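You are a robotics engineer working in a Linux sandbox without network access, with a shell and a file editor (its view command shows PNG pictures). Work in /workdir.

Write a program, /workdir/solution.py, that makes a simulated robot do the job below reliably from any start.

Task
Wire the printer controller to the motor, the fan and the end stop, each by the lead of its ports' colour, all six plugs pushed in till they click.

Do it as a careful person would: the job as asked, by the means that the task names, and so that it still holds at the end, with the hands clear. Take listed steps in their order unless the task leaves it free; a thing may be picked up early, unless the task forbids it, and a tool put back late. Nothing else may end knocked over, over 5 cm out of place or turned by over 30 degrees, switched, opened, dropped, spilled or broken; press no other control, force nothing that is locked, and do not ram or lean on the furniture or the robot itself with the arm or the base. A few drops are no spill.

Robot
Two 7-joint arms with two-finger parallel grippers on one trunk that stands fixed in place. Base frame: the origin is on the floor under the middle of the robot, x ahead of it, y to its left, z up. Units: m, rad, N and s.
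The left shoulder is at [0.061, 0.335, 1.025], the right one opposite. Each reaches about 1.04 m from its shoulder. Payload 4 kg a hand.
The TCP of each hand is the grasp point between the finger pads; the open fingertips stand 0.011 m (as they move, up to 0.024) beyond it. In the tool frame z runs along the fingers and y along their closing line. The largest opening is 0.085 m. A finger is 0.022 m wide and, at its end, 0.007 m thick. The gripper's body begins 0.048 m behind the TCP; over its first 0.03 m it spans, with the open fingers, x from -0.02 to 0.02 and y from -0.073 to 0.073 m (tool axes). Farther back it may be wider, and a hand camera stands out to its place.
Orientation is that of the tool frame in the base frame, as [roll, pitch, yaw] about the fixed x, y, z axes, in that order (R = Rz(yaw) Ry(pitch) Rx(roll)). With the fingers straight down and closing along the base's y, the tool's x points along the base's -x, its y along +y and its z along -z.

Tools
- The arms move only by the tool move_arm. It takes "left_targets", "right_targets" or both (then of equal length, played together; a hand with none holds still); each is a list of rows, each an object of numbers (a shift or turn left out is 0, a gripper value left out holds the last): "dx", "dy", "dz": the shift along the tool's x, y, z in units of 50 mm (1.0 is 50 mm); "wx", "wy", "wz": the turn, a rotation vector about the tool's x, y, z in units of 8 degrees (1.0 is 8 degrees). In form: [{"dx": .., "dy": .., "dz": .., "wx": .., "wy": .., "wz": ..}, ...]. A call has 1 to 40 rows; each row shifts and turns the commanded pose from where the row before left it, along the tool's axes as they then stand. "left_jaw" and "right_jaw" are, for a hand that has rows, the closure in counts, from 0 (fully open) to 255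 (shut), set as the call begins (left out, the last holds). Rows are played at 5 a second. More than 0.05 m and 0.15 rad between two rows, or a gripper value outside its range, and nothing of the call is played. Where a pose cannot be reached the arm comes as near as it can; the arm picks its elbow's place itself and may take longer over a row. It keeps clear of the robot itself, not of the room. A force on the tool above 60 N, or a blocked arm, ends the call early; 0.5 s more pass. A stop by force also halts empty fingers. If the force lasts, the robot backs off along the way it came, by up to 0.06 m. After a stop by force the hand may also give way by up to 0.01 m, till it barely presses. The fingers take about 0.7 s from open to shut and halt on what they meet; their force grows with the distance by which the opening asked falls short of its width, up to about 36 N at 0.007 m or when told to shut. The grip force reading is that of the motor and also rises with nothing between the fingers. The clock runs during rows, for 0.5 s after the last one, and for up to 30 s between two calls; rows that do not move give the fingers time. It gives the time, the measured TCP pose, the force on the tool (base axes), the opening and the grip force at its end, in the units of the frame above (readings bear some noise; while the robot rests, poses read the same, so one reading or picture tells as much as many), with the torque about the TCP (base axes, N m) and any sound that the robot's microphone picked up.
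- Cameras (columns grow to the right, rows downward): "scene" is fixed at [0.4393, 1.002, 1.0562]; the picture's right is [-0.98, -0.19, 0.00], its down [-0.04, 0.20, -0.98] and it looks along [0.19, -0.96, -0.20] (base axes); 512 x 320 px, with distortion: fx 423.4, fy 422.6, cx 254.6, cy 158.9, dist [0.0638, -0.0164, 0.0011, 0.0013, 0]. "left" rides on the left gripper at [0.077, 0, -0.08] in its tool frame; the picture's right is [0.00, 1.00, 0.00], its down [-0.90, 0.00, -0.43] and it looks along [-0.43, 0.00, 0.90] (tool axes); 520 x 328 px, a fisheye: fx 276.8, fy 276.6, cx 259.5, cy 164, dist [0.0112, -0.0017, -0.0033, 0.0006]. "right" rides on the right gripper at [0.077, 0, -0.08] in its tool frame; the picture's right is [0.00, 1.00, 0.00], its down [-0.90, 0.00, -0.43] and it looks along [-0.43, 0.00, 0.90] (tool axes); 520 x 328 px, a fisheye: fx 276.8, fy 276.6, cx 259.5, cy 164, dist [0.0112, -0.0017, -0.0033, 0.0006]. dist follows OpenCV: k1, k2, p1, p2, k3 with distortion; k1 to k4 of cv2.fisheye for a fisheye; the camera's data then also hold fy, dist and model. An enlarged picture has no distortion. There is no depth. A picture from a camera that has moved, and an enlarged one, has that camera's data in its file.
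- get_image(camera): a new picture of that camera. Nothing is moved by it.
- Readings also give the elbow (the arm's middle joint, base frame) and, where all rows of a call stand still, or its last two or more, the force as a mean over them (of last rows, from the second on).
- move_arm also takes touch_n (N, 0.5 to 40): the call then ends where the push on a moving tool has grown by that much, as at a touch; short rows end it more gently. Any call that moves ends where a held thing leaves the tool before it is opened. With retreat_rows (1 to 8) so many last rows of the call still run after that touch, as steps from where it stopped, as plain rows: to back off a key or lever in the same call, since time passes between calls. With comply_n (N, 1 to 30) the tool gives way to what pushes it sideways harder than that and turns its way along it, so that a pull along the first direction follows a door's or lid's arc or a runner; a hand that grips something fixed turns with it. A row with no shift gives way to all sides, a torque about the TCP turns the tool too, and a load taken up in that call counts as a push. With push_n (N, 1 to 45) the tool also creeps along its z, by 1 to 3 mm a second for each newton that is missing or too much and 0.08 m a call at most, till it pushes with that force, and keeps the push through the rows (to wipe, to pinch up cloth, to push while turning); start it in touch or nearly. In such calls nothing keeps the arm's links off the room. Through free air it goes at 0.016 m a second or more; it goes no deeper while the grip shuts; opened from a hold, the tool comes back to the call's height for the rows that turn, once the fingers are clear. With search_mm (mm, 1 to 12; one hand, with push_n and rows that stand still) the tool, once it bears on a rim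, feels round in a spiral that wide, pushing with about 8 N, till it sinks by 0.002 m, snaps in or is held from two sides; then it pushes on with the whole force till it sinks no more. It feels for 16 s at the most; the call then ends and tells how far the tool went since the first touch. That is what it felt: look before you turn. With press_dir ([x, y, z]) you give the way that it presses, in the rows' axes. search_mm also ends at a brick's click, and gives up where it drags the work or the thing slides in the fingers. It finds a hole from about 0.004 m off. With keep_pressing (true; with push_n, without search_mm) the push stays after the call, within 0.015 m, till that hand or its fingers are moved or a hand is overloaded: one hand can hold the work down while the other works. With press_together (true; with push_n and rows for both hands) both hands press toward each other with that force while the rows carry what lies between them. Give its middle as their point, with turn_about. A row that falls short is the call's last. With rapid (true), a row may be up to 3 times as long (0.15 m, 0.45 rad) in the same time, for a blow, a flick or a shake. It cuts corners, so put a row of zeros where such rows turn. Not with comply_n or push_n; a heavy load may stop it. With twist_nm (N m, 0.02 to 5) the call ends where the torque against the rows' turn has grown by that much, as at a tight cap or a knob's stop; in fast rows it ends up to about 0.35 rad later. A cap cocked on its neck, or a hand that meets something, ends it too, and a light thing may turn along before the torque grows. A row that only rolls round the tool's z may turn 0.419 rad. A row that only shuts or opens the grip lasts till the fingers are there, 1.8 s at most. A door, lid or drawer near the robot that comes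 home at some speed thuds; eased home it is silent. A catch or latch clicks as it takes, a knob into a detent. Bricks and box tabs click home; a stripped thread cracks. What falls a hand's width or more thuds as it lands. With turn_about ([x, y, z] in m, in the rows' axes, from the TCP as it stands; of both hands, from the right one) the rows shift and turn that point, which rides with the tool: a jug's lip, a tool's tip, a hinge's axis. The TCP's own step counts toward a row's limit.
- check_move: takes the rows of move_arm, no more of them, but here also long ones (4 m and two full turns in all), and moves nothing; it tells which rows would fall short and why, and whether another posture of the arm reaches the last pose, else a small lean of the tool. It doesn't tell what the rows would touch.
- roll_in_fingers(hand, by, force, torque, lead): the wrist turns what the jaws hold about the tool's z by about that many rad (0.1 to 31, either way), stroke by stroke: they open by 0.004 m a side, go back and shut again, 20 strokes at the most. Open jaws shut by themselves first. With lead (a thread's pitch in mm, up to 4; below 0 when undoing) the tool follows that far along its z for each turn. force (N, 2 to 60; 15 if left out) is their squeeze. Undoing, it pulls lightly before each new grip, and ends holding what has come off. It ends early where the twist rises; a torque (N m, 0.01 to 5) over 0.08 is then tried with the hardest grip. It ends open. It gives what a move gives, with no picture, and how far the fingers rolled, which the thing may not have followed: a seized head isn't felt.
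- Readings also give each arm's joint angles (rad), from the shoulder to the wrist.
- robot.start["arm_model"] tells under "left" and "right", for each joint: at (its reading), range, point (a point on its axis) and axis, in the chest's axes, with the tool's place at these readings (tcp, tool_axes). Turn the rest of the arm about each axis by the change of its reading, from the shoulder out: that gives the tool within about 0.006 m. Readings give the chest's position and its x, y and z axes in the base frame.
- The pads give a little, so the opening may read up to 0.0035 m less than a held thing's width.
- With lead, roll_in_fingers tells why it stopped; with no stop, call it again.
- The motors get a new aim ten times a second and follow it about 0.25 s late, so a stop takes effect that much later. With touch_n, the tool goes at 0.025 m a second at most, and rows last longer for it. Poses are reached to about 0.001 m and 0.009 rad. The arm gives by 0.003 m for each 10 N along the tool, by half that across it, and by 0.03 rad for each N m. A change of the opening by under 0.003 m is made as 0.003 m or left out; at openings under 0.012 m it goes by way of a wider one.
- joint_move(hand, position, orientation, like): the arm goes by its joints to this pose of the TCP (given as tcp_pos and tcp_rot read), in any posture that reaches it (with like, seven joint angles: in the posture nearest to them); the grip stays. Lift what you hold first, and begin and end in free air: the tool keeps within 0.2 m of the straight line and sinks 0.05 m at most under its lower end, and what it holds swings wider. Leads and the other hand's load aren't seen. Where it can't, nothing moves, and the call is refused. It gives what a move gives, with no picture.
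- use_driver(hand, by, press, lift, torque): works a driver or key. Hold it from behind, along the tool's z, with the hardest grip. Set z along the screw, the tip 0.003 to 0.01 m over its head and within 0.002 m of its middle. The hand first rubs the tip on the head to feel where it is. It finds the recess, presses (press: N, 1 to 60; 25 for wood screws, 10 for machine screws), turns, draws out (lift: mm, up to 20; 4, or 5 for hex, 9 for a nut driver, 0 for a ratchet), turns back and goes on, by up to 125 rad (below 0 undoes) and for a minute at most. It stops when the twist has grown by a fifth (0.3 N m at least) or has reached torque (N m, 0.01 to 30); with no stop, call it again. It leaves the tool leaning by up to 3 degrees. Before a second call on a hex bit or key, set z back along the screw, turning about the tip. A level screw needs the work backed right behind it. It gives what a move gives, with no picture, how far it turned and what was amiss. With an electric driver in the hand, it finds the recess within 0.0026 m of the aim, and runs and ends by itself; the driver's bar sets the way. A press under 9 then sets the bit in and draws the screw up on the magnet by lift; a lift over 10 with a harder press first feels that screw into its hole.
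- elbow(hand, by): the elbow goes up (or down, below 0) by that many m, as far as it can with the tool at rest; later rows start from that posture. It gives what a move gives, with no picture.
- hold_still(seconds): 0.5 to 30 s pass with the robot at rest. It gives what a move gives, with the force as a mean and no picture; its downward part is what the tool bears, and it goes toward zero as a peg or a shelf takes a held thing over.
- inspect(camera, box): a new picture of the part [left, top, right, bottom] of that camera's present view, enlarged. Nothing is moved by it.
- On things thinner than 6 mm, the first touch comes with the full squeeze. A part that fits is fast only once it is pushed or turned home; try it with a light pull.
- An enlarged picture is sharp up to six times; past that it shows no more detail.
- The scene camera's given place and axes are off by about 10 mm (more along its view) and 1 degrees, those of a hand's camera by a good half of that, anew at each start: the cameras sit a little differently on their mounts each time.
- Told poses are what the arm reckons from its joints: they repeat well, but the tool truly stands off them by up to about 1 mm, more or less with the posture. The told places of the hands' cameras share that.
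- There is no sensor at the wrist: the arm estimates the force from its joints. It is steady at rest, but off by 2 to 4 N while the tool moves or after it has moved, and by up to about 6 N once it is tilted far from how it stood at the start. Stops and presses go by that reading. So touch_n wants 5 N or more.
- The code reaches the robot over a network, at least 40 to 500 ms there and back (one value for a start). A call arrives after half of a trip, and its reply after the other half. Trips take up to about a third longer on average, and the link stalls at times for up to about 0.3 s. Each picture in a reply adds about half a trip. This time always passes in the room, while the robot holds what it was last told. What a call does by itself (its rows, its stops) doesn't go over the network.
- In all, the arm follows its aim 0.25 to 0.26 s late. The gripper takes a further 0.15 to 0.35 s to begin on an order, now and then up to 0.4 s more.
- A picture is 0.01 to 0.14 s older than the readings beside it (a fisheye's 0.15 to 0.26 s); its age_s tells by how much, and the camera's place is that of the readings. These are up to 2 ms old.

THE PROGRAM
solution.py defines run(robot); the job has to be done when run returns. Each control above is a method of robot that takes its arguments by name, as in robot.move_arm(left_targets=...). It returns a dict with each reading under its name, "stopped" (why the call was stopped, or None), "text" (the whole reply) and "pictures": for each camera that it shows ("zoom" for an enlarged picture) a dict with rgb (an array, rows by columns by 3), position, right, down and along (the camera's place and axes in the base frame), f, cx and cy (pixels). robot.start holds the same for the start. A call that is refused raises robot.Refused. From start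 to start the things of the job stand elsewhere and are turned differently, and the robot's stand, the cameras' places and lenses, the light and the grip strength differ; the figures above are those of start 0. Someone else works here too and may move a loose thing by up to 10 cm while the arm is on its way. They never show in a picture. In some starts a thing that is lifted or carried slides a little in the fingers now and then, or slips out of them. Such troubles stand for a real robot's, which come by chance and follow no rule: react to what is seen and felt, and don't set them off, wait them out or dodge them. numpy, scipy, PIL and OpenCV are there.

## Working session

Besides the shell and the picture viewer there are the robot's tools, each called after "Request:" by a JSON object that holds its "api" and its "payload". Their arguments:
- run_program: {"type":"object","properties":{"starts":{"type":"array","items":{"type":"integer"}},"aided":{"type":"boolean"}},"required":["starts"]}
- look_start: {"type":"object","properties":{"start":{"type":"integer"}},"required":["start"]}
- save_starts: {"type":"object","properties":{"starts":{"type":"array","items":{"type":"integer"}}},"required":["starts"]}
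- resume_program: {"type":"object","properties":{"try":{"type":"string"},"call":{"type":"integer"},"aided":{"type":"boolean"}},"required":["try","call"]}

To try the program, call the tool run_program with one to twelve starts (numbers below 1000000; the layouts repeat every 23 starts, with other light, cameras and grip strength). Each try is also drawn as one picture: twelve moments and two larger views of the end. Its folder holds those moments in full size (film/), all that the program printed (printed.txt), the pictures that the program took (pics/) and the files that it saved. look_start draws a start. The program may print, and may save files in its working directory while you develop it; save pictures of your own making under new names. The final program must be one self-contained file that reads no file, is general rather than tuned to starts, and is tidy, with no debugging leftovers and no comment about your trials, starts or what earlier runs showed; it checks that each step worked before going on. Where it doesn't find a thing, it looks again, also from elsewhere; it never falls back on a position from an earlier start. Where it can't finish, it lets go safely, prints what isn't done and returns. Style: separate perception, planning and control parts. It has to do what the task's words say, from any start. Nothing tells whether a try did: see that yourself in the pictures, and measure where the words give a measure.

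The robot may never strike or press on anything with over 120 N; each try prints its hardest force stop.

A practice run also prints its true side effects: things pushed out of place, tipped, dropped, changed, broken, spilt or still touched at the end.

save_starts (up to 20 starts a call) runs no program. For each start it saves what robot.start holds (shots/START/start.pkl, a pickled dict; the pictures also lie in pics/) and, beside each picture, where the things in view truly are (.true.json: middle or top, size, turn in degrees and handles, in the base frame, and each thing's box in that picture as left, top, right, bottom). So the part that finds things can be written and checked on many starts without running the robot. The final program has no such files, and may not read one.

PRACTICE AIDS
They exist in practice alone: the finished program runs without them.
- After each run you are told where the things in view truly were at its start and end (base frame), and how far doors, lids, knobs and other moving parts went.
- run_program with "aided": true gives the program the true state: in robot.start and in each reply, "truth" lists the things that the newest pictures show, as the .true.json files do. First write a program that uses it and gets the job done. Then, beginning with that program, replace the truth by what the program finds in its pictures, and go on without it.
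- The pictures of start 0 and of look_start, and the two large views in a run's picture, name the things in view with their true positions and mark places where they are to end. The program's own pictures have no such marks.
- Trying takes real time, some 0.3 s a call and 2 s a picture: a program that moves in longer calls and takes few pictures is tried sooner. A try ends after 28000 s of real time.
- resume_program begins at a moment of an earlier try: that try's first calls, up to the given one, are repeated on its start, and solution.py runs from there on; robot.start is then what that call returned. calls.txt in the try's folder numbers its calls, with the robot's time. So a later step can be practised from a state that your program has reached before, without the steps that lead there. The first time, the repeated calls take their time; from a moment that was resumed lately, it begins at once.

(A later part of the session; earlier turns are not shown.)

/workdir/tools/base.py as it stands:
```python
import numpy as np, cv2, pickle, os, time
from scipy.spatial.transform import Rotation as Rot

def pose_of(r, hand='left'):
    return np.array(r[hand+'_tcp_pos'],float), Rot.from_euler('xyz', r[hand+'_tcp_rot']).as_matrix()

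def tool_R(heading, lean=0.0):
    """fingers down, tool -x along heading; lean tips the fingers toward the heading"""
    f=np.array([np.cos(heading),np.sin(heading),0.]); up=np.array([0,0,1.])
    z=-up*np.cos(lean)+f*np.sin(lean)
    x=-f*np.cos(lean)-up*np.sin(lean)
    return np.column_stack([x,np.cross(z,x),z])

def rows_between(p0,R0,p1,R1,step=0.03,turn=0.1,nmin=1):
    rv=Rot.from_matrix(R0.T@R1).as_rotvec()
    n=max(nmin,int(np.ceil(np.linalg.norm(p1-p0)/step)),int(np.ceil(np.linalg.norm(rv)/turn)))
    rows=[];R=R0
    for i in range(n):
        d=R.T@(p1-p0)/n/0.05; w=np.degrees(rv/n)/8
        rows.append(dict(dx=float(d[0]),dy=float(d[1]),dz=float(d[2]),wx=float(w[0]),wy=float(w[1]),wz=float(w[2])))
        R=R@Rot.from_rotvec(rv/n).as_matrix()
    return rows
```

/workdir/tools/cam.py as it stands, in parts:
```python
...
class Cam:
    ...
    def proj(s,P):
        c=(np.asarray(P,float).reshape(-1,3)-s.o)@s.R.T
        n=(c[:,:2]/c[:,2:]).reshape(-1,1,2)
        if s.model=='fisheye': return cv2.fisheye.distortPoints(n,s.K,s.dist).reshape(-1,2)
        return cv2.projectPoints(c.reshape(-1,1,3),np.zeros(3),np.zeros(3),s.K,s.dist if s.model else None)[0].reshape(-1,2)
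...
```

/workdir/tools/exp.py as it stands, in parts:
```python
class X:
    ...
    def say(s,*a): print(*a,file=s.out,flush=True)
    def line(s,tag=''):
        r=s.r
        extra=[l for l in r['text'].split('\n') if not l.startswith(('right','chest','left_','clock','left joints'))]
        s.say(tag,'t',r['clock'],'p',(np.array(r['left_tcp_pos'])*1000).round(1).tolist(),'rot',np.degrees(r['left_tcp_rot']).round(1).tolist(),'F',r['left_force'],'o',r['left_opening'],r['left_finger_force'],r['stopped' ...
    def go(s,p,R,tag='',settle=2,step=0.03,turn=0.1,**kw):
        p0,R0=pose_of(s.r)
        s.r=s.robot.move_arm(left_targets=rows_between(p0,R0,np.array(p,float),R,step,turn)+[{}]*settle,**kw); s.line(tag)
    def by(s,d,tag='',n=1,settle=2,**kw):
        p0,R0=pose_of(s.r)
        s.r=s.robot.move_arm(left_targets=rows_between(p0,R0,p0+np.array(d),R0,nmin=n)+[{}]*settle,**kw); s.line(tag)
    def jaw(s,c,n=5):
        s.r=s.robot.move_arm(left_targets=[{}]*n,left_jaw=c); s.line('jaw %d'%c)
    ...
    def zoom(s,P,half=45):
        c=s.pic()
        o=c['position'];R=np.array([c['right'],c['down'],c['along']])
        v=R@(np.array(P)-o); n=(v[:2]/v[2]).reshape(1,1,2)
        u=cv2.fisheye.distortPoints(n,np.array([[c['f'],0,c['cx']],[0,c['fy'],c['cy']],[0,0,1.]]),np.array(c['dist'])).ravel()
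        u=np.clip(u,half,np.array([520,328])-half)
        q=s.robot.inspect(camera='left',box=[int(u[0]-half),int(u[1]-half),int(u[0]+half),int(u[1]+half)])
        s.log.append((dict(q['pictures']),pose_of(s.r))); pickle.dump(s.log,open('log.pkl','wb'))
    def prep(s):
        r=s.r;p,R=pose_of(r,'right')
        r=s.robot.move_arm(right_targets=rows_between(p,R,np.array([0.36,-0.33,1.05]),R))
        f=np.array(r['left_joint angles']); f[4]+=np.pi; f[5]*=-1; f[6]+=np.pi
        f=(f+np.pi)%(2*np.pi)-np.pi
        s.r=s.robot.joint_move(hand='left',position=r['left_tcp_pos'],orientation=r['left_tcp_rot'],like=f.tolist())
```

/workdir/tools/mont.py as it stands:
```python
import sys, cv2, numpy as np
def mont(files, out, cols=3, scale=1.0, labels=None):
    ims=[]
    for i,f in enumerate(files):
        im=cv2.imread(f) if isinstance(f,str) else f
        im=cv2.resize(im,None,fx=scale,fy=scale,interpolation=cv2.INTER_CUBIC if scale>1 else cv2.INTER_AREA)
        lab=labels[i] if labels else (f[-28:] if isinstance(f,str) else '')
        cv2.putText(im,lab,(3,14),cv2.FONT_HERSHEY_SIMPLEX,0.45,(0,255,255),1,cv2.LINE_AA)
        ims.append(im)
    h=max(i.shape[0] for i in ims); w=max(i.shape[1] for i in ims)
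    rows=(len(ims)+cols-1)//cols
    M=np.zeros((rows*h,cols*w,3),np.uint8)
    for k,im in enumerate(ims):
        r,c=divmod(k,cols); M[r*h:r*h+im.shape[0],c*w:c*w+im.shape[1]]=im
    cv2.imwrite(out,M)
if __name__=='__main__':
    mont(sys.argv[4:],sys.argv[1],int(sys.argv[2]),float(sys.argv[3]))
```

```bash
cd /workdir; d=$(ls -d runs/* | tail -1); cat $d/out.txt;  python3 tools/mont.py view/a.png 3 0.75 $d/pics/*zoom.png
```

```text
 t 24.4 p [658.7, 299.0, 799.5] rot [179.9, -0.1, 179.7] F [1.7, -1.8, 1.7] o 0.0285 0.0 
still t 26.0 p [658.7, 299.0, 799.5] rot [179.9, -0.1, 179.7] F [1.8, -1.8, 1.7] o 0.0285 0.1 
[ 0.07686244  0.000199   -0.08034622]
still t 27.6 p [658.7, 299.0, 799.5] rot [179.9, -0.1, 179.7] F [1.8, -1.8, 1.7] o 0.0285 0.0 
[ 0.07686264  0.00019916 -0.08044622]
 t 29.3 p [660.0, 300.7, 770.1] rot [179.9, -0.1, 179.7] F [1.4, -1.6, 0.6] o 0.0285 0.0 
touch t 32.1 p [659.8, 300.8, 763.7] rot [179.9, -0.1, 179.7] F [2.1, -1.1, 2.6] o 0.0285 0.1 stopped in row 10 (left hand): the force on the tool changed by as much as was asked; the commanded pose now lies on the row's line, as far along as the tool got stopped in row 10 (left hand): the force on the tool changed by as much as was asked; the commanded pose now lies on the row's line, as far along as the tool got
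still t 33.4 p [660.1, 300.9, 763.7] rot [179.9, -0.1, 179.7] F [2.3, -1.4, 2.1] o 0.0285 0.0 
up t 34.7 p [659.9, 300.8, 764.9] rot [179.9, -0.1, 179.7] F [2.0, -1.5, 1.0] o 0.0285 0.0 
up t 36.0 p [660.0, 300.8, 765.9] rot [179.9, -0.1, 179.7] F [1.6, -1.8, 1.0] o 0.0285 0.0 
up t 37.4 p [660.2, 300.8, 766.7] rot [179.9, -0.1, 179.7] F [1.3, -1.9, 1.0] o 0.0285 0.0 
up t 38.9 p [660.1, 300.7, 796.6] rot [179.9, 0.0, 179.7] F [1.3, -2.5, -0.3] o 0.0285 0.1 
 t 40.7 p [691.8, 351.5, 797.4] rot [179.9, 11.8, 173.8] F [-0.7, -0.6, -1.1] o 0.0285 0.1 
 t 42.6 p [693.3, 350.2, 766.0] rot [-179.7, 12.0, 173.4] F [0.1, -2.1, 0.4] o 0.0285 0.1 
 t 44.0 p [692.2, 350.7, 767.2] rot [179.8, 12.2, 172.8] F [0.5, -1.4, 0.9] o 0.0285 0.1 
jaw 255 t 47.0 p [692.2, 350.8, 767.0] rot [179.8, 12.2, 172.8] F [0.4, -1.5, 0.9] o 0.0129 42.7 
 t 49.5 p [682.5, 351.5, 797.2] rot [179.8, 12.2, 172.8] F [1.9, -1.3, -0.2] o 0.0129 42.3 
 t 52.0 p [707.7, 278.8, 795.8] rot [180.0, 12.2, -180.0] F [-0.2, -0.4, 0.6] o 0.0129 42.6 
 t 53.7 p [718.3, 280.1, 795.7] rot [-179.8, 11.7, 180.0] F [0.6, -1.6, 1.2] o 0.0129 43.1 
 t 55.0 p [718.8, 279.8, 796.3] rot [180.0, 12.1, -179.5] F [1.1, -1.7, 1.3] o 0.0129 43.2 
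seated tcp would be [0.72745373 0.27965828 0.7960775 ]
push t 57.1 p [719.4, 279.9, 795.7] rot [180.0, 12.0, -179.5] F [0.3, -2.5, -0.4] o 0.0129 42.5 
push t 58.4 p [719.8, 280.0, 795.8] rot [-179.9, 11.9, -179.6] F [-0.7, -2.9, -1.2] o 0.0129 42.3 
push t 59.8 p [720.7, 279.8, 795.9] rot [180.0, 11.8, -179.5] F [-2.5, -2.6, -1.1] o 0.0129 42.6 
push t 61.1 p [721.2, 279.8, 795.8] rot [180.0, 11.8, -179.5] F [-4.4, -2.3, 0.4] o 0.0129 42.6 
push t 62.4 p [721.3, 279.8, 796.1] rot [-180.0, 11.7, -179.5] F [-4.6, -2.3, -0.5] o 0.0129 43.1 
push t 63.8 p [721.6, 279.8, 796.1] rot [-179.9, 11.7, -179.5] F [-6.6, -2.8, 0.8] o 0.0129 43.4 
push t 65.1 p [721.9, 279.9, 796.0] rot [-180.0, 11.4, -179.5] F [-9.3, -2.6, 1.0] o 0.0129 43.0 
push t 66.4 p [722.3, 279.9, 795.9] rot [-180.0, 11.5, -179.5] F [-10.0, -2.6, 2.0] o 0.0129 42.8 
push t 67.8 p [722.8, 279.8, 796.2] rot [-179.9, 11.4, -179.5] F [-11.7, -3.1, 2.8] o 0.0129 42.3 
push t 69.1 p [722.9, 279.8, 796.2] rot [-179.9, 11.3, -179.5] F [-12.4, -3.1, 3.1] o 0.0129 43.0 
push t 70.4 p [723.5, 279.7, 796.4] rot [180.0, 11.2, -179.5] F [-14.4, -2.9, 4.0] o 0.0129 42.7 
push t 71.8 p [724.0, 279.7, 796.5] rot [-179.9, 11.1, -179.5] F [-16.0, -3.1, 4.4] o 0.0129 42.2 
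push t 73.1 p [724.0, 279.7, 796.3] rot [-179.9, 11.1, -179.5] F [-16.7, -3.0, 4.7] o 0.0129 42.1 
push t 74.5 p [726.4, 280.0, 796.2] rot [180.0, 11.1, -179.5] F [-14.9, -3.1, 3.9] o 0.0129 42.7  heard: snap
push t 76.0 p [727.2, 279.8, 796.2] rot [180.0, 11.1, -179.6] F [-15.4, -3.2, 3.9] o 0.0129 42.9 
push t 77.3 p [727.3, 279.9, 796.2] rot [180.0, 11.1, -179.7] F [-16.3, -3.3, 3.0] o 0.0129 42.8 
pull t 79.4 p [727.2, 279.8, 796.2] rot [180.0, 11.2, -179.6] F [-15.3, -2.9, 3.6] o 0.0129 42.5 
pull t 80.7 p [727.2, 279.9, 796.1] rot [180.0, 11.3, -179.6] F [-11.8, -3.3, 1.4] o 0.0129 42.6 
pull t 82.1 p [727.2, 279.8, 796.1] rot [180.0, 11.4, -179.6] F [-10.0, -3.1, 0.8] o 0.0129 42.6 
pull t 83.4 p [727.2, 279.8, 796.1] rot [179.8, 11.4, -179.7] F [-7.2, -3.7, 0.1] o 0.0129 42.8 
pull t 84.7 p [727.2, 279.8, 796.1] rot [179.8, 11.4, -179.8] F [-7.1, -3.7, 0.1] o 0.0129 42.6 
pull t 86.0 p [727.1, 279.8, 796.0] rot [179.8, 11.5, -179.7] F [-5.4, -3.4, -0.6] o 0.0129 42.5 
pull t 87.4 p [727.1, 279.8, 796.0] rot [179.8, 11.7, -179.7] F [-2.1, -4.0, -1.5] o 0.0129 43.3 
pull t 88.8 p [727.0, 279.8, 795.9] rot [179.8, 11.8, -179.7] F [0.4, -3.2, -2.4] o 0.0129 43.0 
pull t 90.1 p [727.0, 279.8, 795.9] rot [179.9, 12.0, -179.7] F [3.6, -3.2, -3.4] o 0.0129 43.1 
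pull t 91.4 p [726.9, 279.8, 795.8] rot [179.8, 12.1, -179.7] F [5.3, -3.0, -4.1] o 0.0129 42.8 
pull t 92.8 p [726.9, 279.7, 795.8] rot [179.8, 12.2, -179.6] F [6.9, -2.6, -4.7] o 0.0129 42.6 
pull t 94.2 p [726.8, 279.8, 795.7] rot [179.9, 12.4, -179.7] F [9.4, -3.0, -5.7] o 0.0129 42.7 
pull t 95.5 p [726.7, 279.7, 795.7] rot [179.9, 12.5, -179.7] F [11.1, -2.6, -6.3] o 0.0129 43.4 
pull t 96.8 p [726.7, 279.8, 795.5] rot [179.8, 12.7, -179.7] F [14.3, -3.2, -7.3] o 0.0129 42.6 
pull t 98.2 p [726.6, 279.8, 795.5] rot [179.8, 12.7, -179.7] F [14.2, -3.1, -7.2] o 0.0129 43.0 
pull t 99.5 p [726.2, 279.8, 795.5] rot [179.8, 12.8, -179.7] F [16.2, -2.6, -7.8] o 0.0129 42.1 
pull t 100.9 p [724.5, 279.9, 795.7] rot [179.8, 12.7, -179.7] F [15.6, -2.8, -7.1] o 0.0129 42.4 
pull t 102.2 p [724.1, 279.8, 795.7] rot [179.8, 12.7, -179.7] F [16.0, -2.4, -7.1] o 0.0129 43.0 
pull t 103.5 p [715.3, 280.1, 796.6] rot [179.8, 12.0, -179.7] F [-0.1, -1.0, 0.5] o 0.0129 42.7  heard: pop
pull t 104.9 p [713.8, 279.3, 796.4] rot [179.8, 11.9, -179.7] F [0.2, -1.2, 0.2] o 0.0129 43.0 
pull t 106.2 p [714.0, 279.5, 796.4] rot [179.8, 11.9, -179.7] F [0.2, -1.2, 0.3] o 0.0129 42.5 
pull t 107.6 p [712.7, 279.7, 796.4] rot [179.8, 12.0, -179.7] F [0.0, -0.7, 0.4] o 0.0129 42.6 
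```

View /workdir/view/a.png

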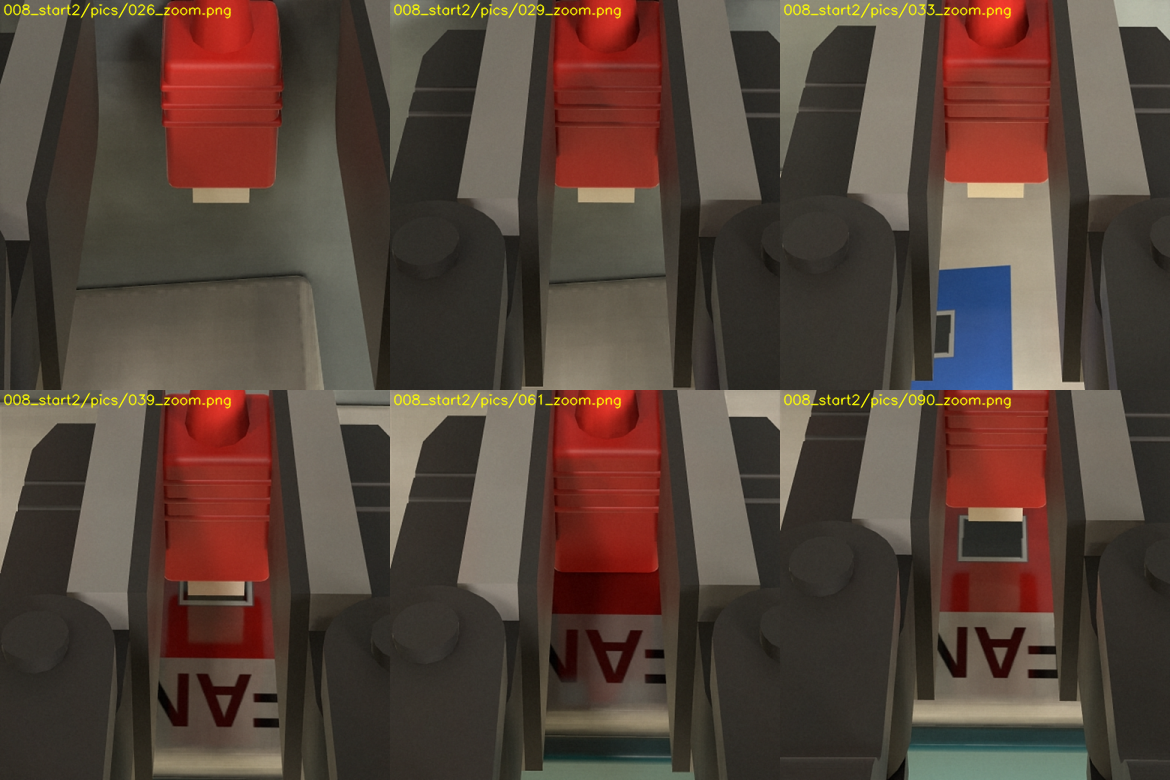

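```bash
cd /workdir; sed -i "s/r\['stopped'\] or '',\*extra/*[e[:150] for e in extra]/" tools/exp.py; cat > tools/mk.sh <<'EOF'
cd /workdir; cat tools/base.py tools/kin.py tools/exp.py e.py > solution.py
EOF
cat > e.py <<'EOF'
def run(robot):
    x=X(robot); x.prep()
    th=np.radians(12); h=np.radians(-17); f=np.array([np.cos(h),np.sin(h),0])
    R=tool_R(h,th)
    front=np.array([0.673,0.107,0.7455])+0.0115*f
    tip=front-0.016*f; tip[2]=0.74+0.001+0.011*np.sin(th)
    tcp=tip-0.024*R[:,2]
    x.go(tcp+[0,0,0.03],R,left_jaw=165); x.go(tcp,R,step=0.01); x.go(tcp,R)
    x.jaw(255)
    p,Rg=pose_of(x.r); off=Rg.T@(front-p)
    x.by([-0.01,0,0.03],n=3)
    port=np.array([0.7486,0.2301,0.7745])
    for roll in (20,15,10,0):
        R=Rot.from_rotvec([np.radians(roll),0,0]).as_matrix()@tool_R(0,th)
        x.go(port-[0.02,0,0]-R@off,R); x.go(port-[0.009,0,0]-R@off,R,step=0.004); x.go(port-[0.009,0,0]-R@off,R)
        x.say('ROLL',roll,'seated tcp would be',port-R@off)
        done=False
        for i in range(7):
            x.by([0.003,0,0],'push',n=2)
            if 'snap' in x.r['text']: done=True
            if done or x.r['left_force'][0]<-28: break
        x.zoom(port)
        if done: break
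        x.by([-0.003*(i+1),0,0],'back',n=5)
    x.by([-0.005,0,0],'relax',n=2)
    x.jaw(150)
    x.zoom(port)
    R=Rot.from_rotvec([np.radians(33),0,0]).as_matrix()@tool_R(0,th)
    tcp=port-[0.016,0,0]-(0.024-0.012)*R[:,2]
    x.go(tcp,R); x.go(tcp,R)
    x.zoom(port)
    x.jaw(255)
    p,Rg=pose_of(x.r); off=Rg.T@(port-p)
    x.zoom(port)
    for i in range(8):
        x.by([-0.003,0,0],'pull',n=2)
        if 'pop' in x.r['text']: break
    p,Rm=pose_of(x.r); x.zoom(p+Rm@off)
    x.r=robot.hold_still(seconds=20); x.line('still')
    p,Rm=pose_of(x.r); x.zoom(p+Rm@off)
    x.go(port-[0.009,0,0]-R@off,R,step=0.004); x.go(port-[0.009,0,0]-R@off,R)
    for i in range(7):
        x.by([0.003,0,0],'push',n=2)
        if 'snap' in x.r['text'] or x.r['left_force'][0]<-28: break
    x.zoom(port)
EOF
sh tools/mk.sh
```

```text
(no output)
```

Request:
{"api": "run_program", "payload": {"starts": [2]}}

```text
start 2: the program ran to its end; ended at 148 s after 82 calls; force stops 0; side effects: wr stop lead a is still touched; picture: runs/009_start2/film.png
truly, at the start (base frame, m): blue lead middle [0.622, 0.479, 0.743]; blue plug middle [0.722, 0.517, 0.745], turned -98.0 degrees; blue plug middle [0.709, 0.417, 0.745], turned -98.0 degrees; red lead middle [0.602, 0.312, 0.743]; red plug middle [0.702, 0.35, 0.745], turned -97.0 degrees; red plug middle [0.69, 0.251, 0.745], turned -97.0 degrees; yellow lead middle [0.566, 0.082, 0.743]; yellow plug middle [0.673, 0.107, 0.745], turned -107.0 degrees; yellow plug middle [0.641, 0.002, 0.745], turned -107.0 degrees; two way terminal block middle [0.558, -0.2, 0.75], turned -82.0 degrees; red stepper driver middle [0.638, -0.05, 0.751], turned -94.0 degrees; purple stepper driver middle [0.638, -0.105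, 0.751], turned -78.0 degrees; four way terminal block middle [0.558, -0.26, 0.75], turned -96.0 degrees; purple stepper driver middle [0.698, -0.05, 0.751], turned -99.0 degrees; purple stepper driver middle [0.698, -0.105, 0.751], turned -84.0 degrees
truly, at the end (base frame, m): blue lead middle [0.622, 0.479, 0.743]; blue plug middle [0.722, 0.517, 0.745], turned -98.0 degrees; blue plug middle [0.709, 0.417, 0.745], turned -98.0 degrees; red lead middle [0.602, 0.312, 0.743]; red plug middle [0.702, 0.35, 0.745], turned -97.0 degrees; red plug middle [0.69, 0.251, 0.745], turned -97.0 degrees; yellow lead middle [0.618, 0.152, 0.752]; yellow plug middle [0.736, 0.229, 0.775], turned -89.0 degrees; yellow plug middle [0.644, 0.006, 0.745], turned -148.0 degrees; purple stepper driver middle [0.698, -0.05, 0.751], turned -99.0 degrees; red stepper driver middle [0.638, -0.05, 0.751], turned -94.0 degrees; purple stepper driver middle [0.698, -0.105, 0.751], turned -84.0 degrees; purple stepper driver middle [0.638, -0.105, 0.751], turned -78.0 degrees; finned heat sink middle [0.558, -0.335, 0.748], turned -85.0 degrees; four way terminal block middle [0.558, -0.26, 0.75], turned -96.0 degrees; two way terminal block middle [0.558, -0.2, 0.75], turned -82.0 degrees
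```

```bash
cd /workdir; d=$(ls -d runs/* | tail -1); cat $d/out.txt | grep -v "^ t";  python3 tools/mont.py view/a.png 4 0.7 $d/pics/*zoom.png
```

```text
jaw 255 t 30.4 p [663.8, 110.4, 767.1] rot [-179.9, 12.0, 163.0] F [0.6, -2.2, 0.7] o 0.0155 43.3
ROLL 20 seated tcp would be [0.72731993 0.22319975 0.79498835]
push t 39.0 p [720.1, 223.4, 795.3] rot [159.7, 11.2, 175.8] F [-2.9, -1.3, 0.2] o 0.0155 42.7
push t 40.5 p [720.4, 223.3, 795.2] rot [159.6, 10.8, 176.0] F [-10.0, -0.8, 2.9] o 0.0155 43.3
push t 42.1 p [720.6, 223.2, 795.3] rot [159.6, 10.6, 176.2] F [-15.3, -0.8, 4.6] o 0.0155 42.6
push t 43.6 p [720.8, 223.1, 795.5] rot [159.7, 10.2, 176.3] F [-21.9, -1.1, 6.7] o 0.0155 43.5
push t 45.1 p [721.1, 222.8, 795.5] rot [159.7, 9.7, 176.5] F [-28.2, -1.5, 8.6] o 0.0155 42.7
back t 48.0 p [718.6, 224.1, 795.3] rot [159.6, 11.4, 175.8] F [-0.4, -1.7, 0.0] o 0.0155 42.4
ROLL 15 seated tcp would be [0.72731993 0.22501168 0.79551178]
push t 53.9 p [720.0, 224.6, 795.7] rot [164.5, 11.4, 176.8] F [-2.3, -1.7, 1.2] o 0.0155 42.7
push t 55.5 p [720.8, 224.3, 795.8] rot [164.6, 11.1, 176.9] F [-7.9, -2.2, 2.7] o 0.0155 42.8
push t 57.0 p [721.1, 224.2, 795.9] rot [164.7, 10.6, 177.2] F [-15.9, -1.7, 4.9] o 0.0155 43.0
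push t 58.5 p [721.3, 224.2, 796.1] rot [164.8, 10.2, 177.3] F [-20.5, -1.6, 6.5] o 0.0155 42.9
push t 60.1 p [721.3, 224.3, 796.4] rot [164.9, 9.8, 177.5] F [-27.0, -1.5, 8.3] o 0.0155 42.3
push t 61.6 p [721.5, 224.2, 796.6] rot [165.0, 9.4, 177.6] F [-27.3, -1.1, 9.0] o 0.0155 43.0
push t 63.3 p [721.7, 224.2, 796.7] rot [165.0, 8.9, 177.8] F [-27.7, -1.2, 11.2] o 0.0155 42.5
back t 66.2 p [719.9, 224.9, 795.5] rot [164.7, 11.5, 176.7] F [1.5, -1.1, 0.3] o 0.0155 42.8
ROLL 10 seated tcp would be [0.72731993 0.22686234 0.7958753 ]
push t 72.1 p [720.1, 226.7, 796.0] rot [170.0, 11.7, 177.8] F [-2.8, -1.3, 0.4] o 0.0155 43.0
push t 73.7 p [720.8, 226.3, 796.1] rot [169.9, 11.6, 178.0] F [-6.8, -1.6, 1.5] o 0.0155 42.5
push t 75.2 p [721.0, 226.3, 796.2] rot [169.9, 11.2, 178.1] F [-14.1, -1.3, 3.7] o 0.0155 42.5
push t 76.7 p [721.2, 226.2, 796.4] rot [169.8, 10.8, 178.3] F [-19.0, -0.1, 5.2] o 0.0155 42.7
push t 78.2 p [721.5, 226.2, 796.5] rot [169.9, 10.5, 178.4] F [-26.5, -0.5, 8.6] o 0.0155 43.1
push t 79.8 p [721.7, 226.2, 796.6] rot [170.0, 10.0, 178.5] F [-28.5, -0.4, 9.7] o 0.0155 42.8
back t 82.6 p [718.7, 226.5, 795.5] rot [169.8, 12.1, 177.9] F [0.8, -2.2, 1.0] o 0.0155 43.1
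ROLL 0 seated tcp would be [0.72731993 0.23062331 0.79611278]
push t 88.8 p [719.9, 230.4, 796.3] rot [-180.0, 12.0, 179.9] F [-1.9, -1.4, 0.6] o 0.0155 43.1
push t 90.3 p [721.4, 230.1, 796.5] rot [-180.0, 11.7, 179.9] F [-6.6, -0.9, 2.4] o 0.0155 42.6
push t 91.8 p [721.6, 229.9, 796.7] rot [179.9, 11.2, -179.9] F [-12.7, -1.3, 4.7] o 0.0155 42.4
push t 93.4 p [721.8, 229.9, 796.8] rot [179.9, 10.9, -179.9] F [-18.1, -1.2, 6.1] o 0.0155 42.9
push t 94.9 p [727.1, 229.9, 796.2] rot [179.9, 11.0, -180.0] F [-15.3, -1.4, 4.2] o 0.0155 42.8 heard: snap
relax t 97.2 p [726.9, 230.0, 795.9] rot [179.9, 11.7, -180.0] F [-4.1, -2.5, 1.0] o 0.0155 43.4
jaw 150 t 99.9 p [726.8, 230.0, 795.9] rot [179.9, 11.7, -180.0] F [0.2, -1.4, -0.1] o 0.0352 0.0
jaw 255 t 107.4 p [730.1, 224.3, 783.7] rot [146.4, 10.0, 173.5] F [0.0, -1.6, 1.3] o 0.0189 42.5
pull t 109.7 p [730.0, 224.3, 783.6] rot [146.4, 10.3, 173.3] F [7.8, -1.0, 1.6] o 0.0189 42.4
pull t 111.3 p [730.0, 224.4, 783.5] rot [146.4, 10.4, 173.1] F [12.4, -0.6, 1.6] o 0.0189 42.4
pull t 112.8 p [725.7, 224.4, 783.2] rot [146.4, 10.4, 173.1] F [10.2, -1.6, 1.4] o 0.0189 43.1
pull t 114.3 p [718.4, 223.8, 783.8] rot [146.4, 10.0, 173.5] F [-0.5, -0.7, 2.2] o 0.0189 42.9 heard: pop
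still t 135.8 p [718.3, 223.8, 783.7] rot [146.4, 10.0, 173.5] F [-0.5, -0.6, 2.1] o 0.0189 43.1
push t 140.8 p [723.3, 223.7, 783.5] rot [146.4, 9.9, 173.0] F [-2.2, -1.1, 1.7] o 0.0189 43.2
push t 142.3 p [724.5, 223.7, 783.5] rot [146.4, 9.8, 173.1] F [-6.1, -1.1, 1.5] o 0.0189 43.2
push t 143.9 p [725.8, 223.9, 783.6] rot [146.4, 9.6, 173.3] F [-10.8, -1.2, 2.8] o 0.0189 42.7
push t 145.4 p [728.5, 224.0, 783.8] rot [146.4, 9.5, 173.4] F [-12.0, -1.1, 2.2] o 0.0189 43.0
push t 147.0 p [730.2, 224.3, 783.7] rot [146.4, 9.6, 173.3] F [-14.0, -1.4, 3.0] o 0.0189 43.2 heard: snap
```

View /workdir/view/a.png

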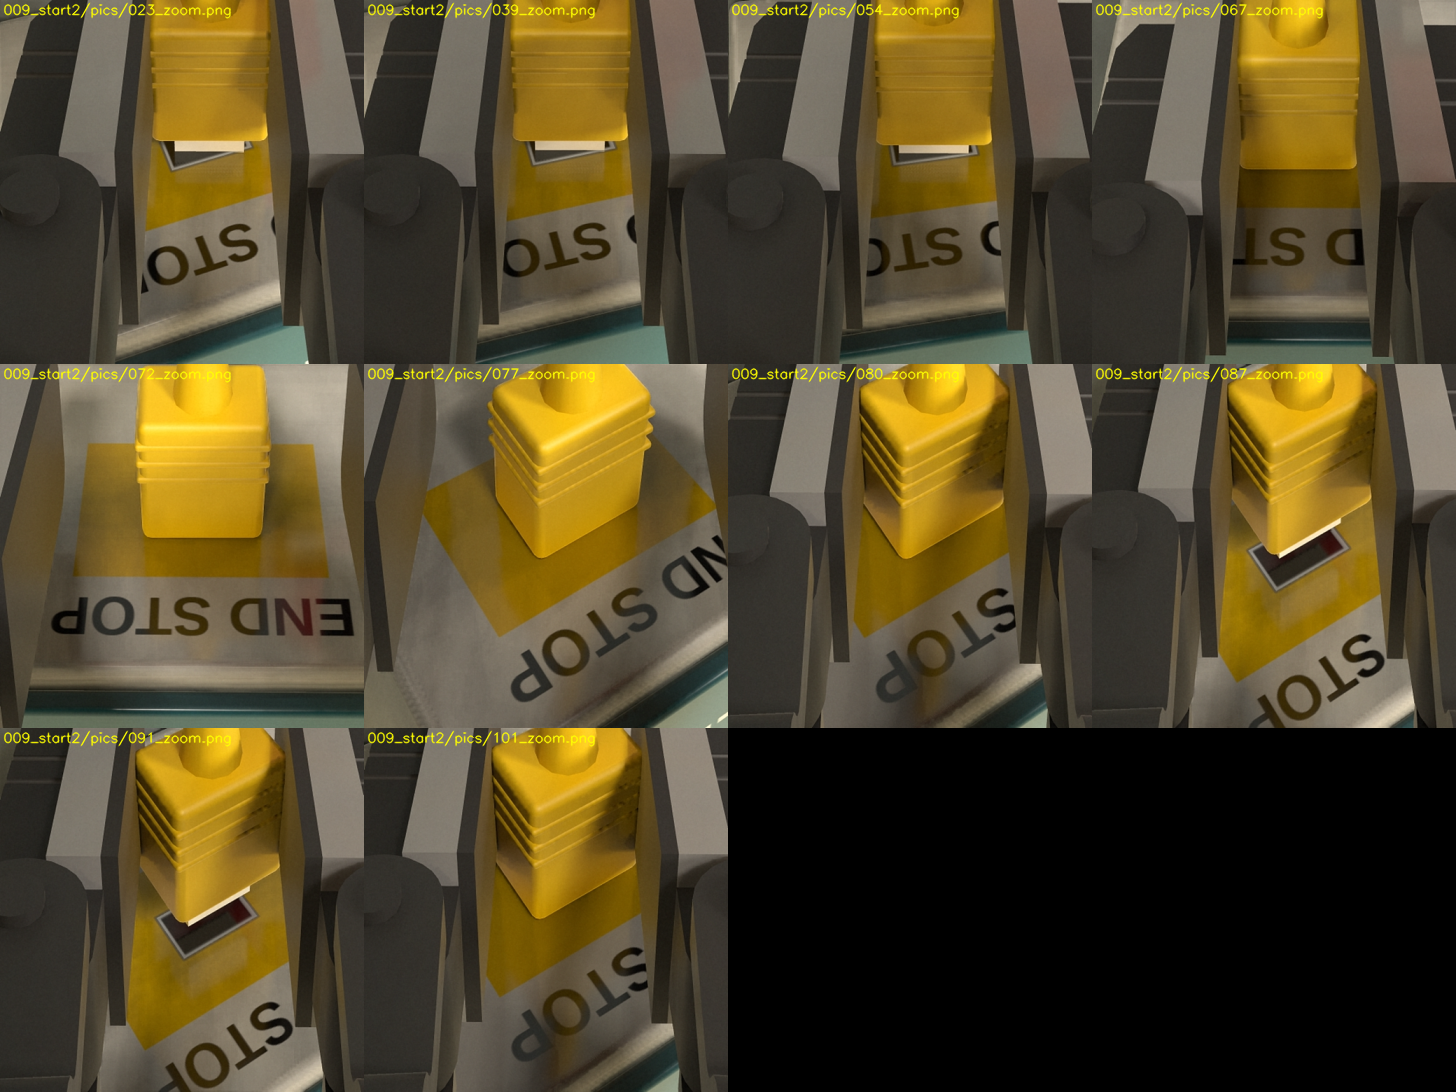

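```bash
cd /workdir; df -h . | tail -1; cat > tools/meas2.py <<'EOF'
import sys; sys.path.insert(0,'tools')
from cam import *
from mont import mont
import pickle
from scipy.spatial.transform import Rotation as Rot
log=pickle.load(open('runs/004_start2/log.pkl','rb')); x=pickle.load(open('view/x.pkl','rb'))
def cal(p):
    c=Cam(p); c.o=c.o+x[:3]@c.R; c.R=Rot.from_rotvec(x[3:6]).as_matrix().T@c.R; return c
def rect(c,O,u,v,w,h,s=3):
    a,b=np.meshgrid((np.arange(w*s)/s)*1e-3,(np.arange(h*s)/s)*1e-3)
    P=np.array(O)+a[...,None]*u+b[...,None]*v
    uv=c.proj(P.reshape(-1,3)).reshape(h*s,w*s,2).astype(np.float32)
    im=cv2.remap(c.rgb[...,::-1].copy(),uv[...,0],uv[...,1],cv2.INTER_CUBIC)
    for k in range(0,w,10):
        X=int(k*s); cv2.line(im,(X,h*s-(14 if k%50==0 else 6)),(X,h*s),(0,255,255),1)
    for k in range(0,h,10):
        Y=int(k*s); cv2.line(im,(0,Y),(14 if k%50==0 else 6,Y),(0,255,255),1)
    return im
Y=np.array([0,-1.,0]);Z=np.array([0,0,-1.]);X=np.array([-1.,0,0])
c=cal(log[0]['left'])
d=pickle.load(open('shots/22/start.pkl','rb')); s=Cam(d['pictures']['scene'])
d=pickle.load(open('shots/1/start.pkl','rb')); t=Cam(d['pictures']['left'])
ims=[rect(c,[0.7486,0.52,0.89],Y,Z,520,160), rect(s,[0.39,0.365,0.89],-X,Z,520,160), rect(t,[0.39,0.48,0.80],-X,Y,520,160)]
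mont(ims,'view/a.png',1)
EOF
python3 tools/meas2.py
```

```text
/dev/vda        252G  1.5G   80G   2% /
```

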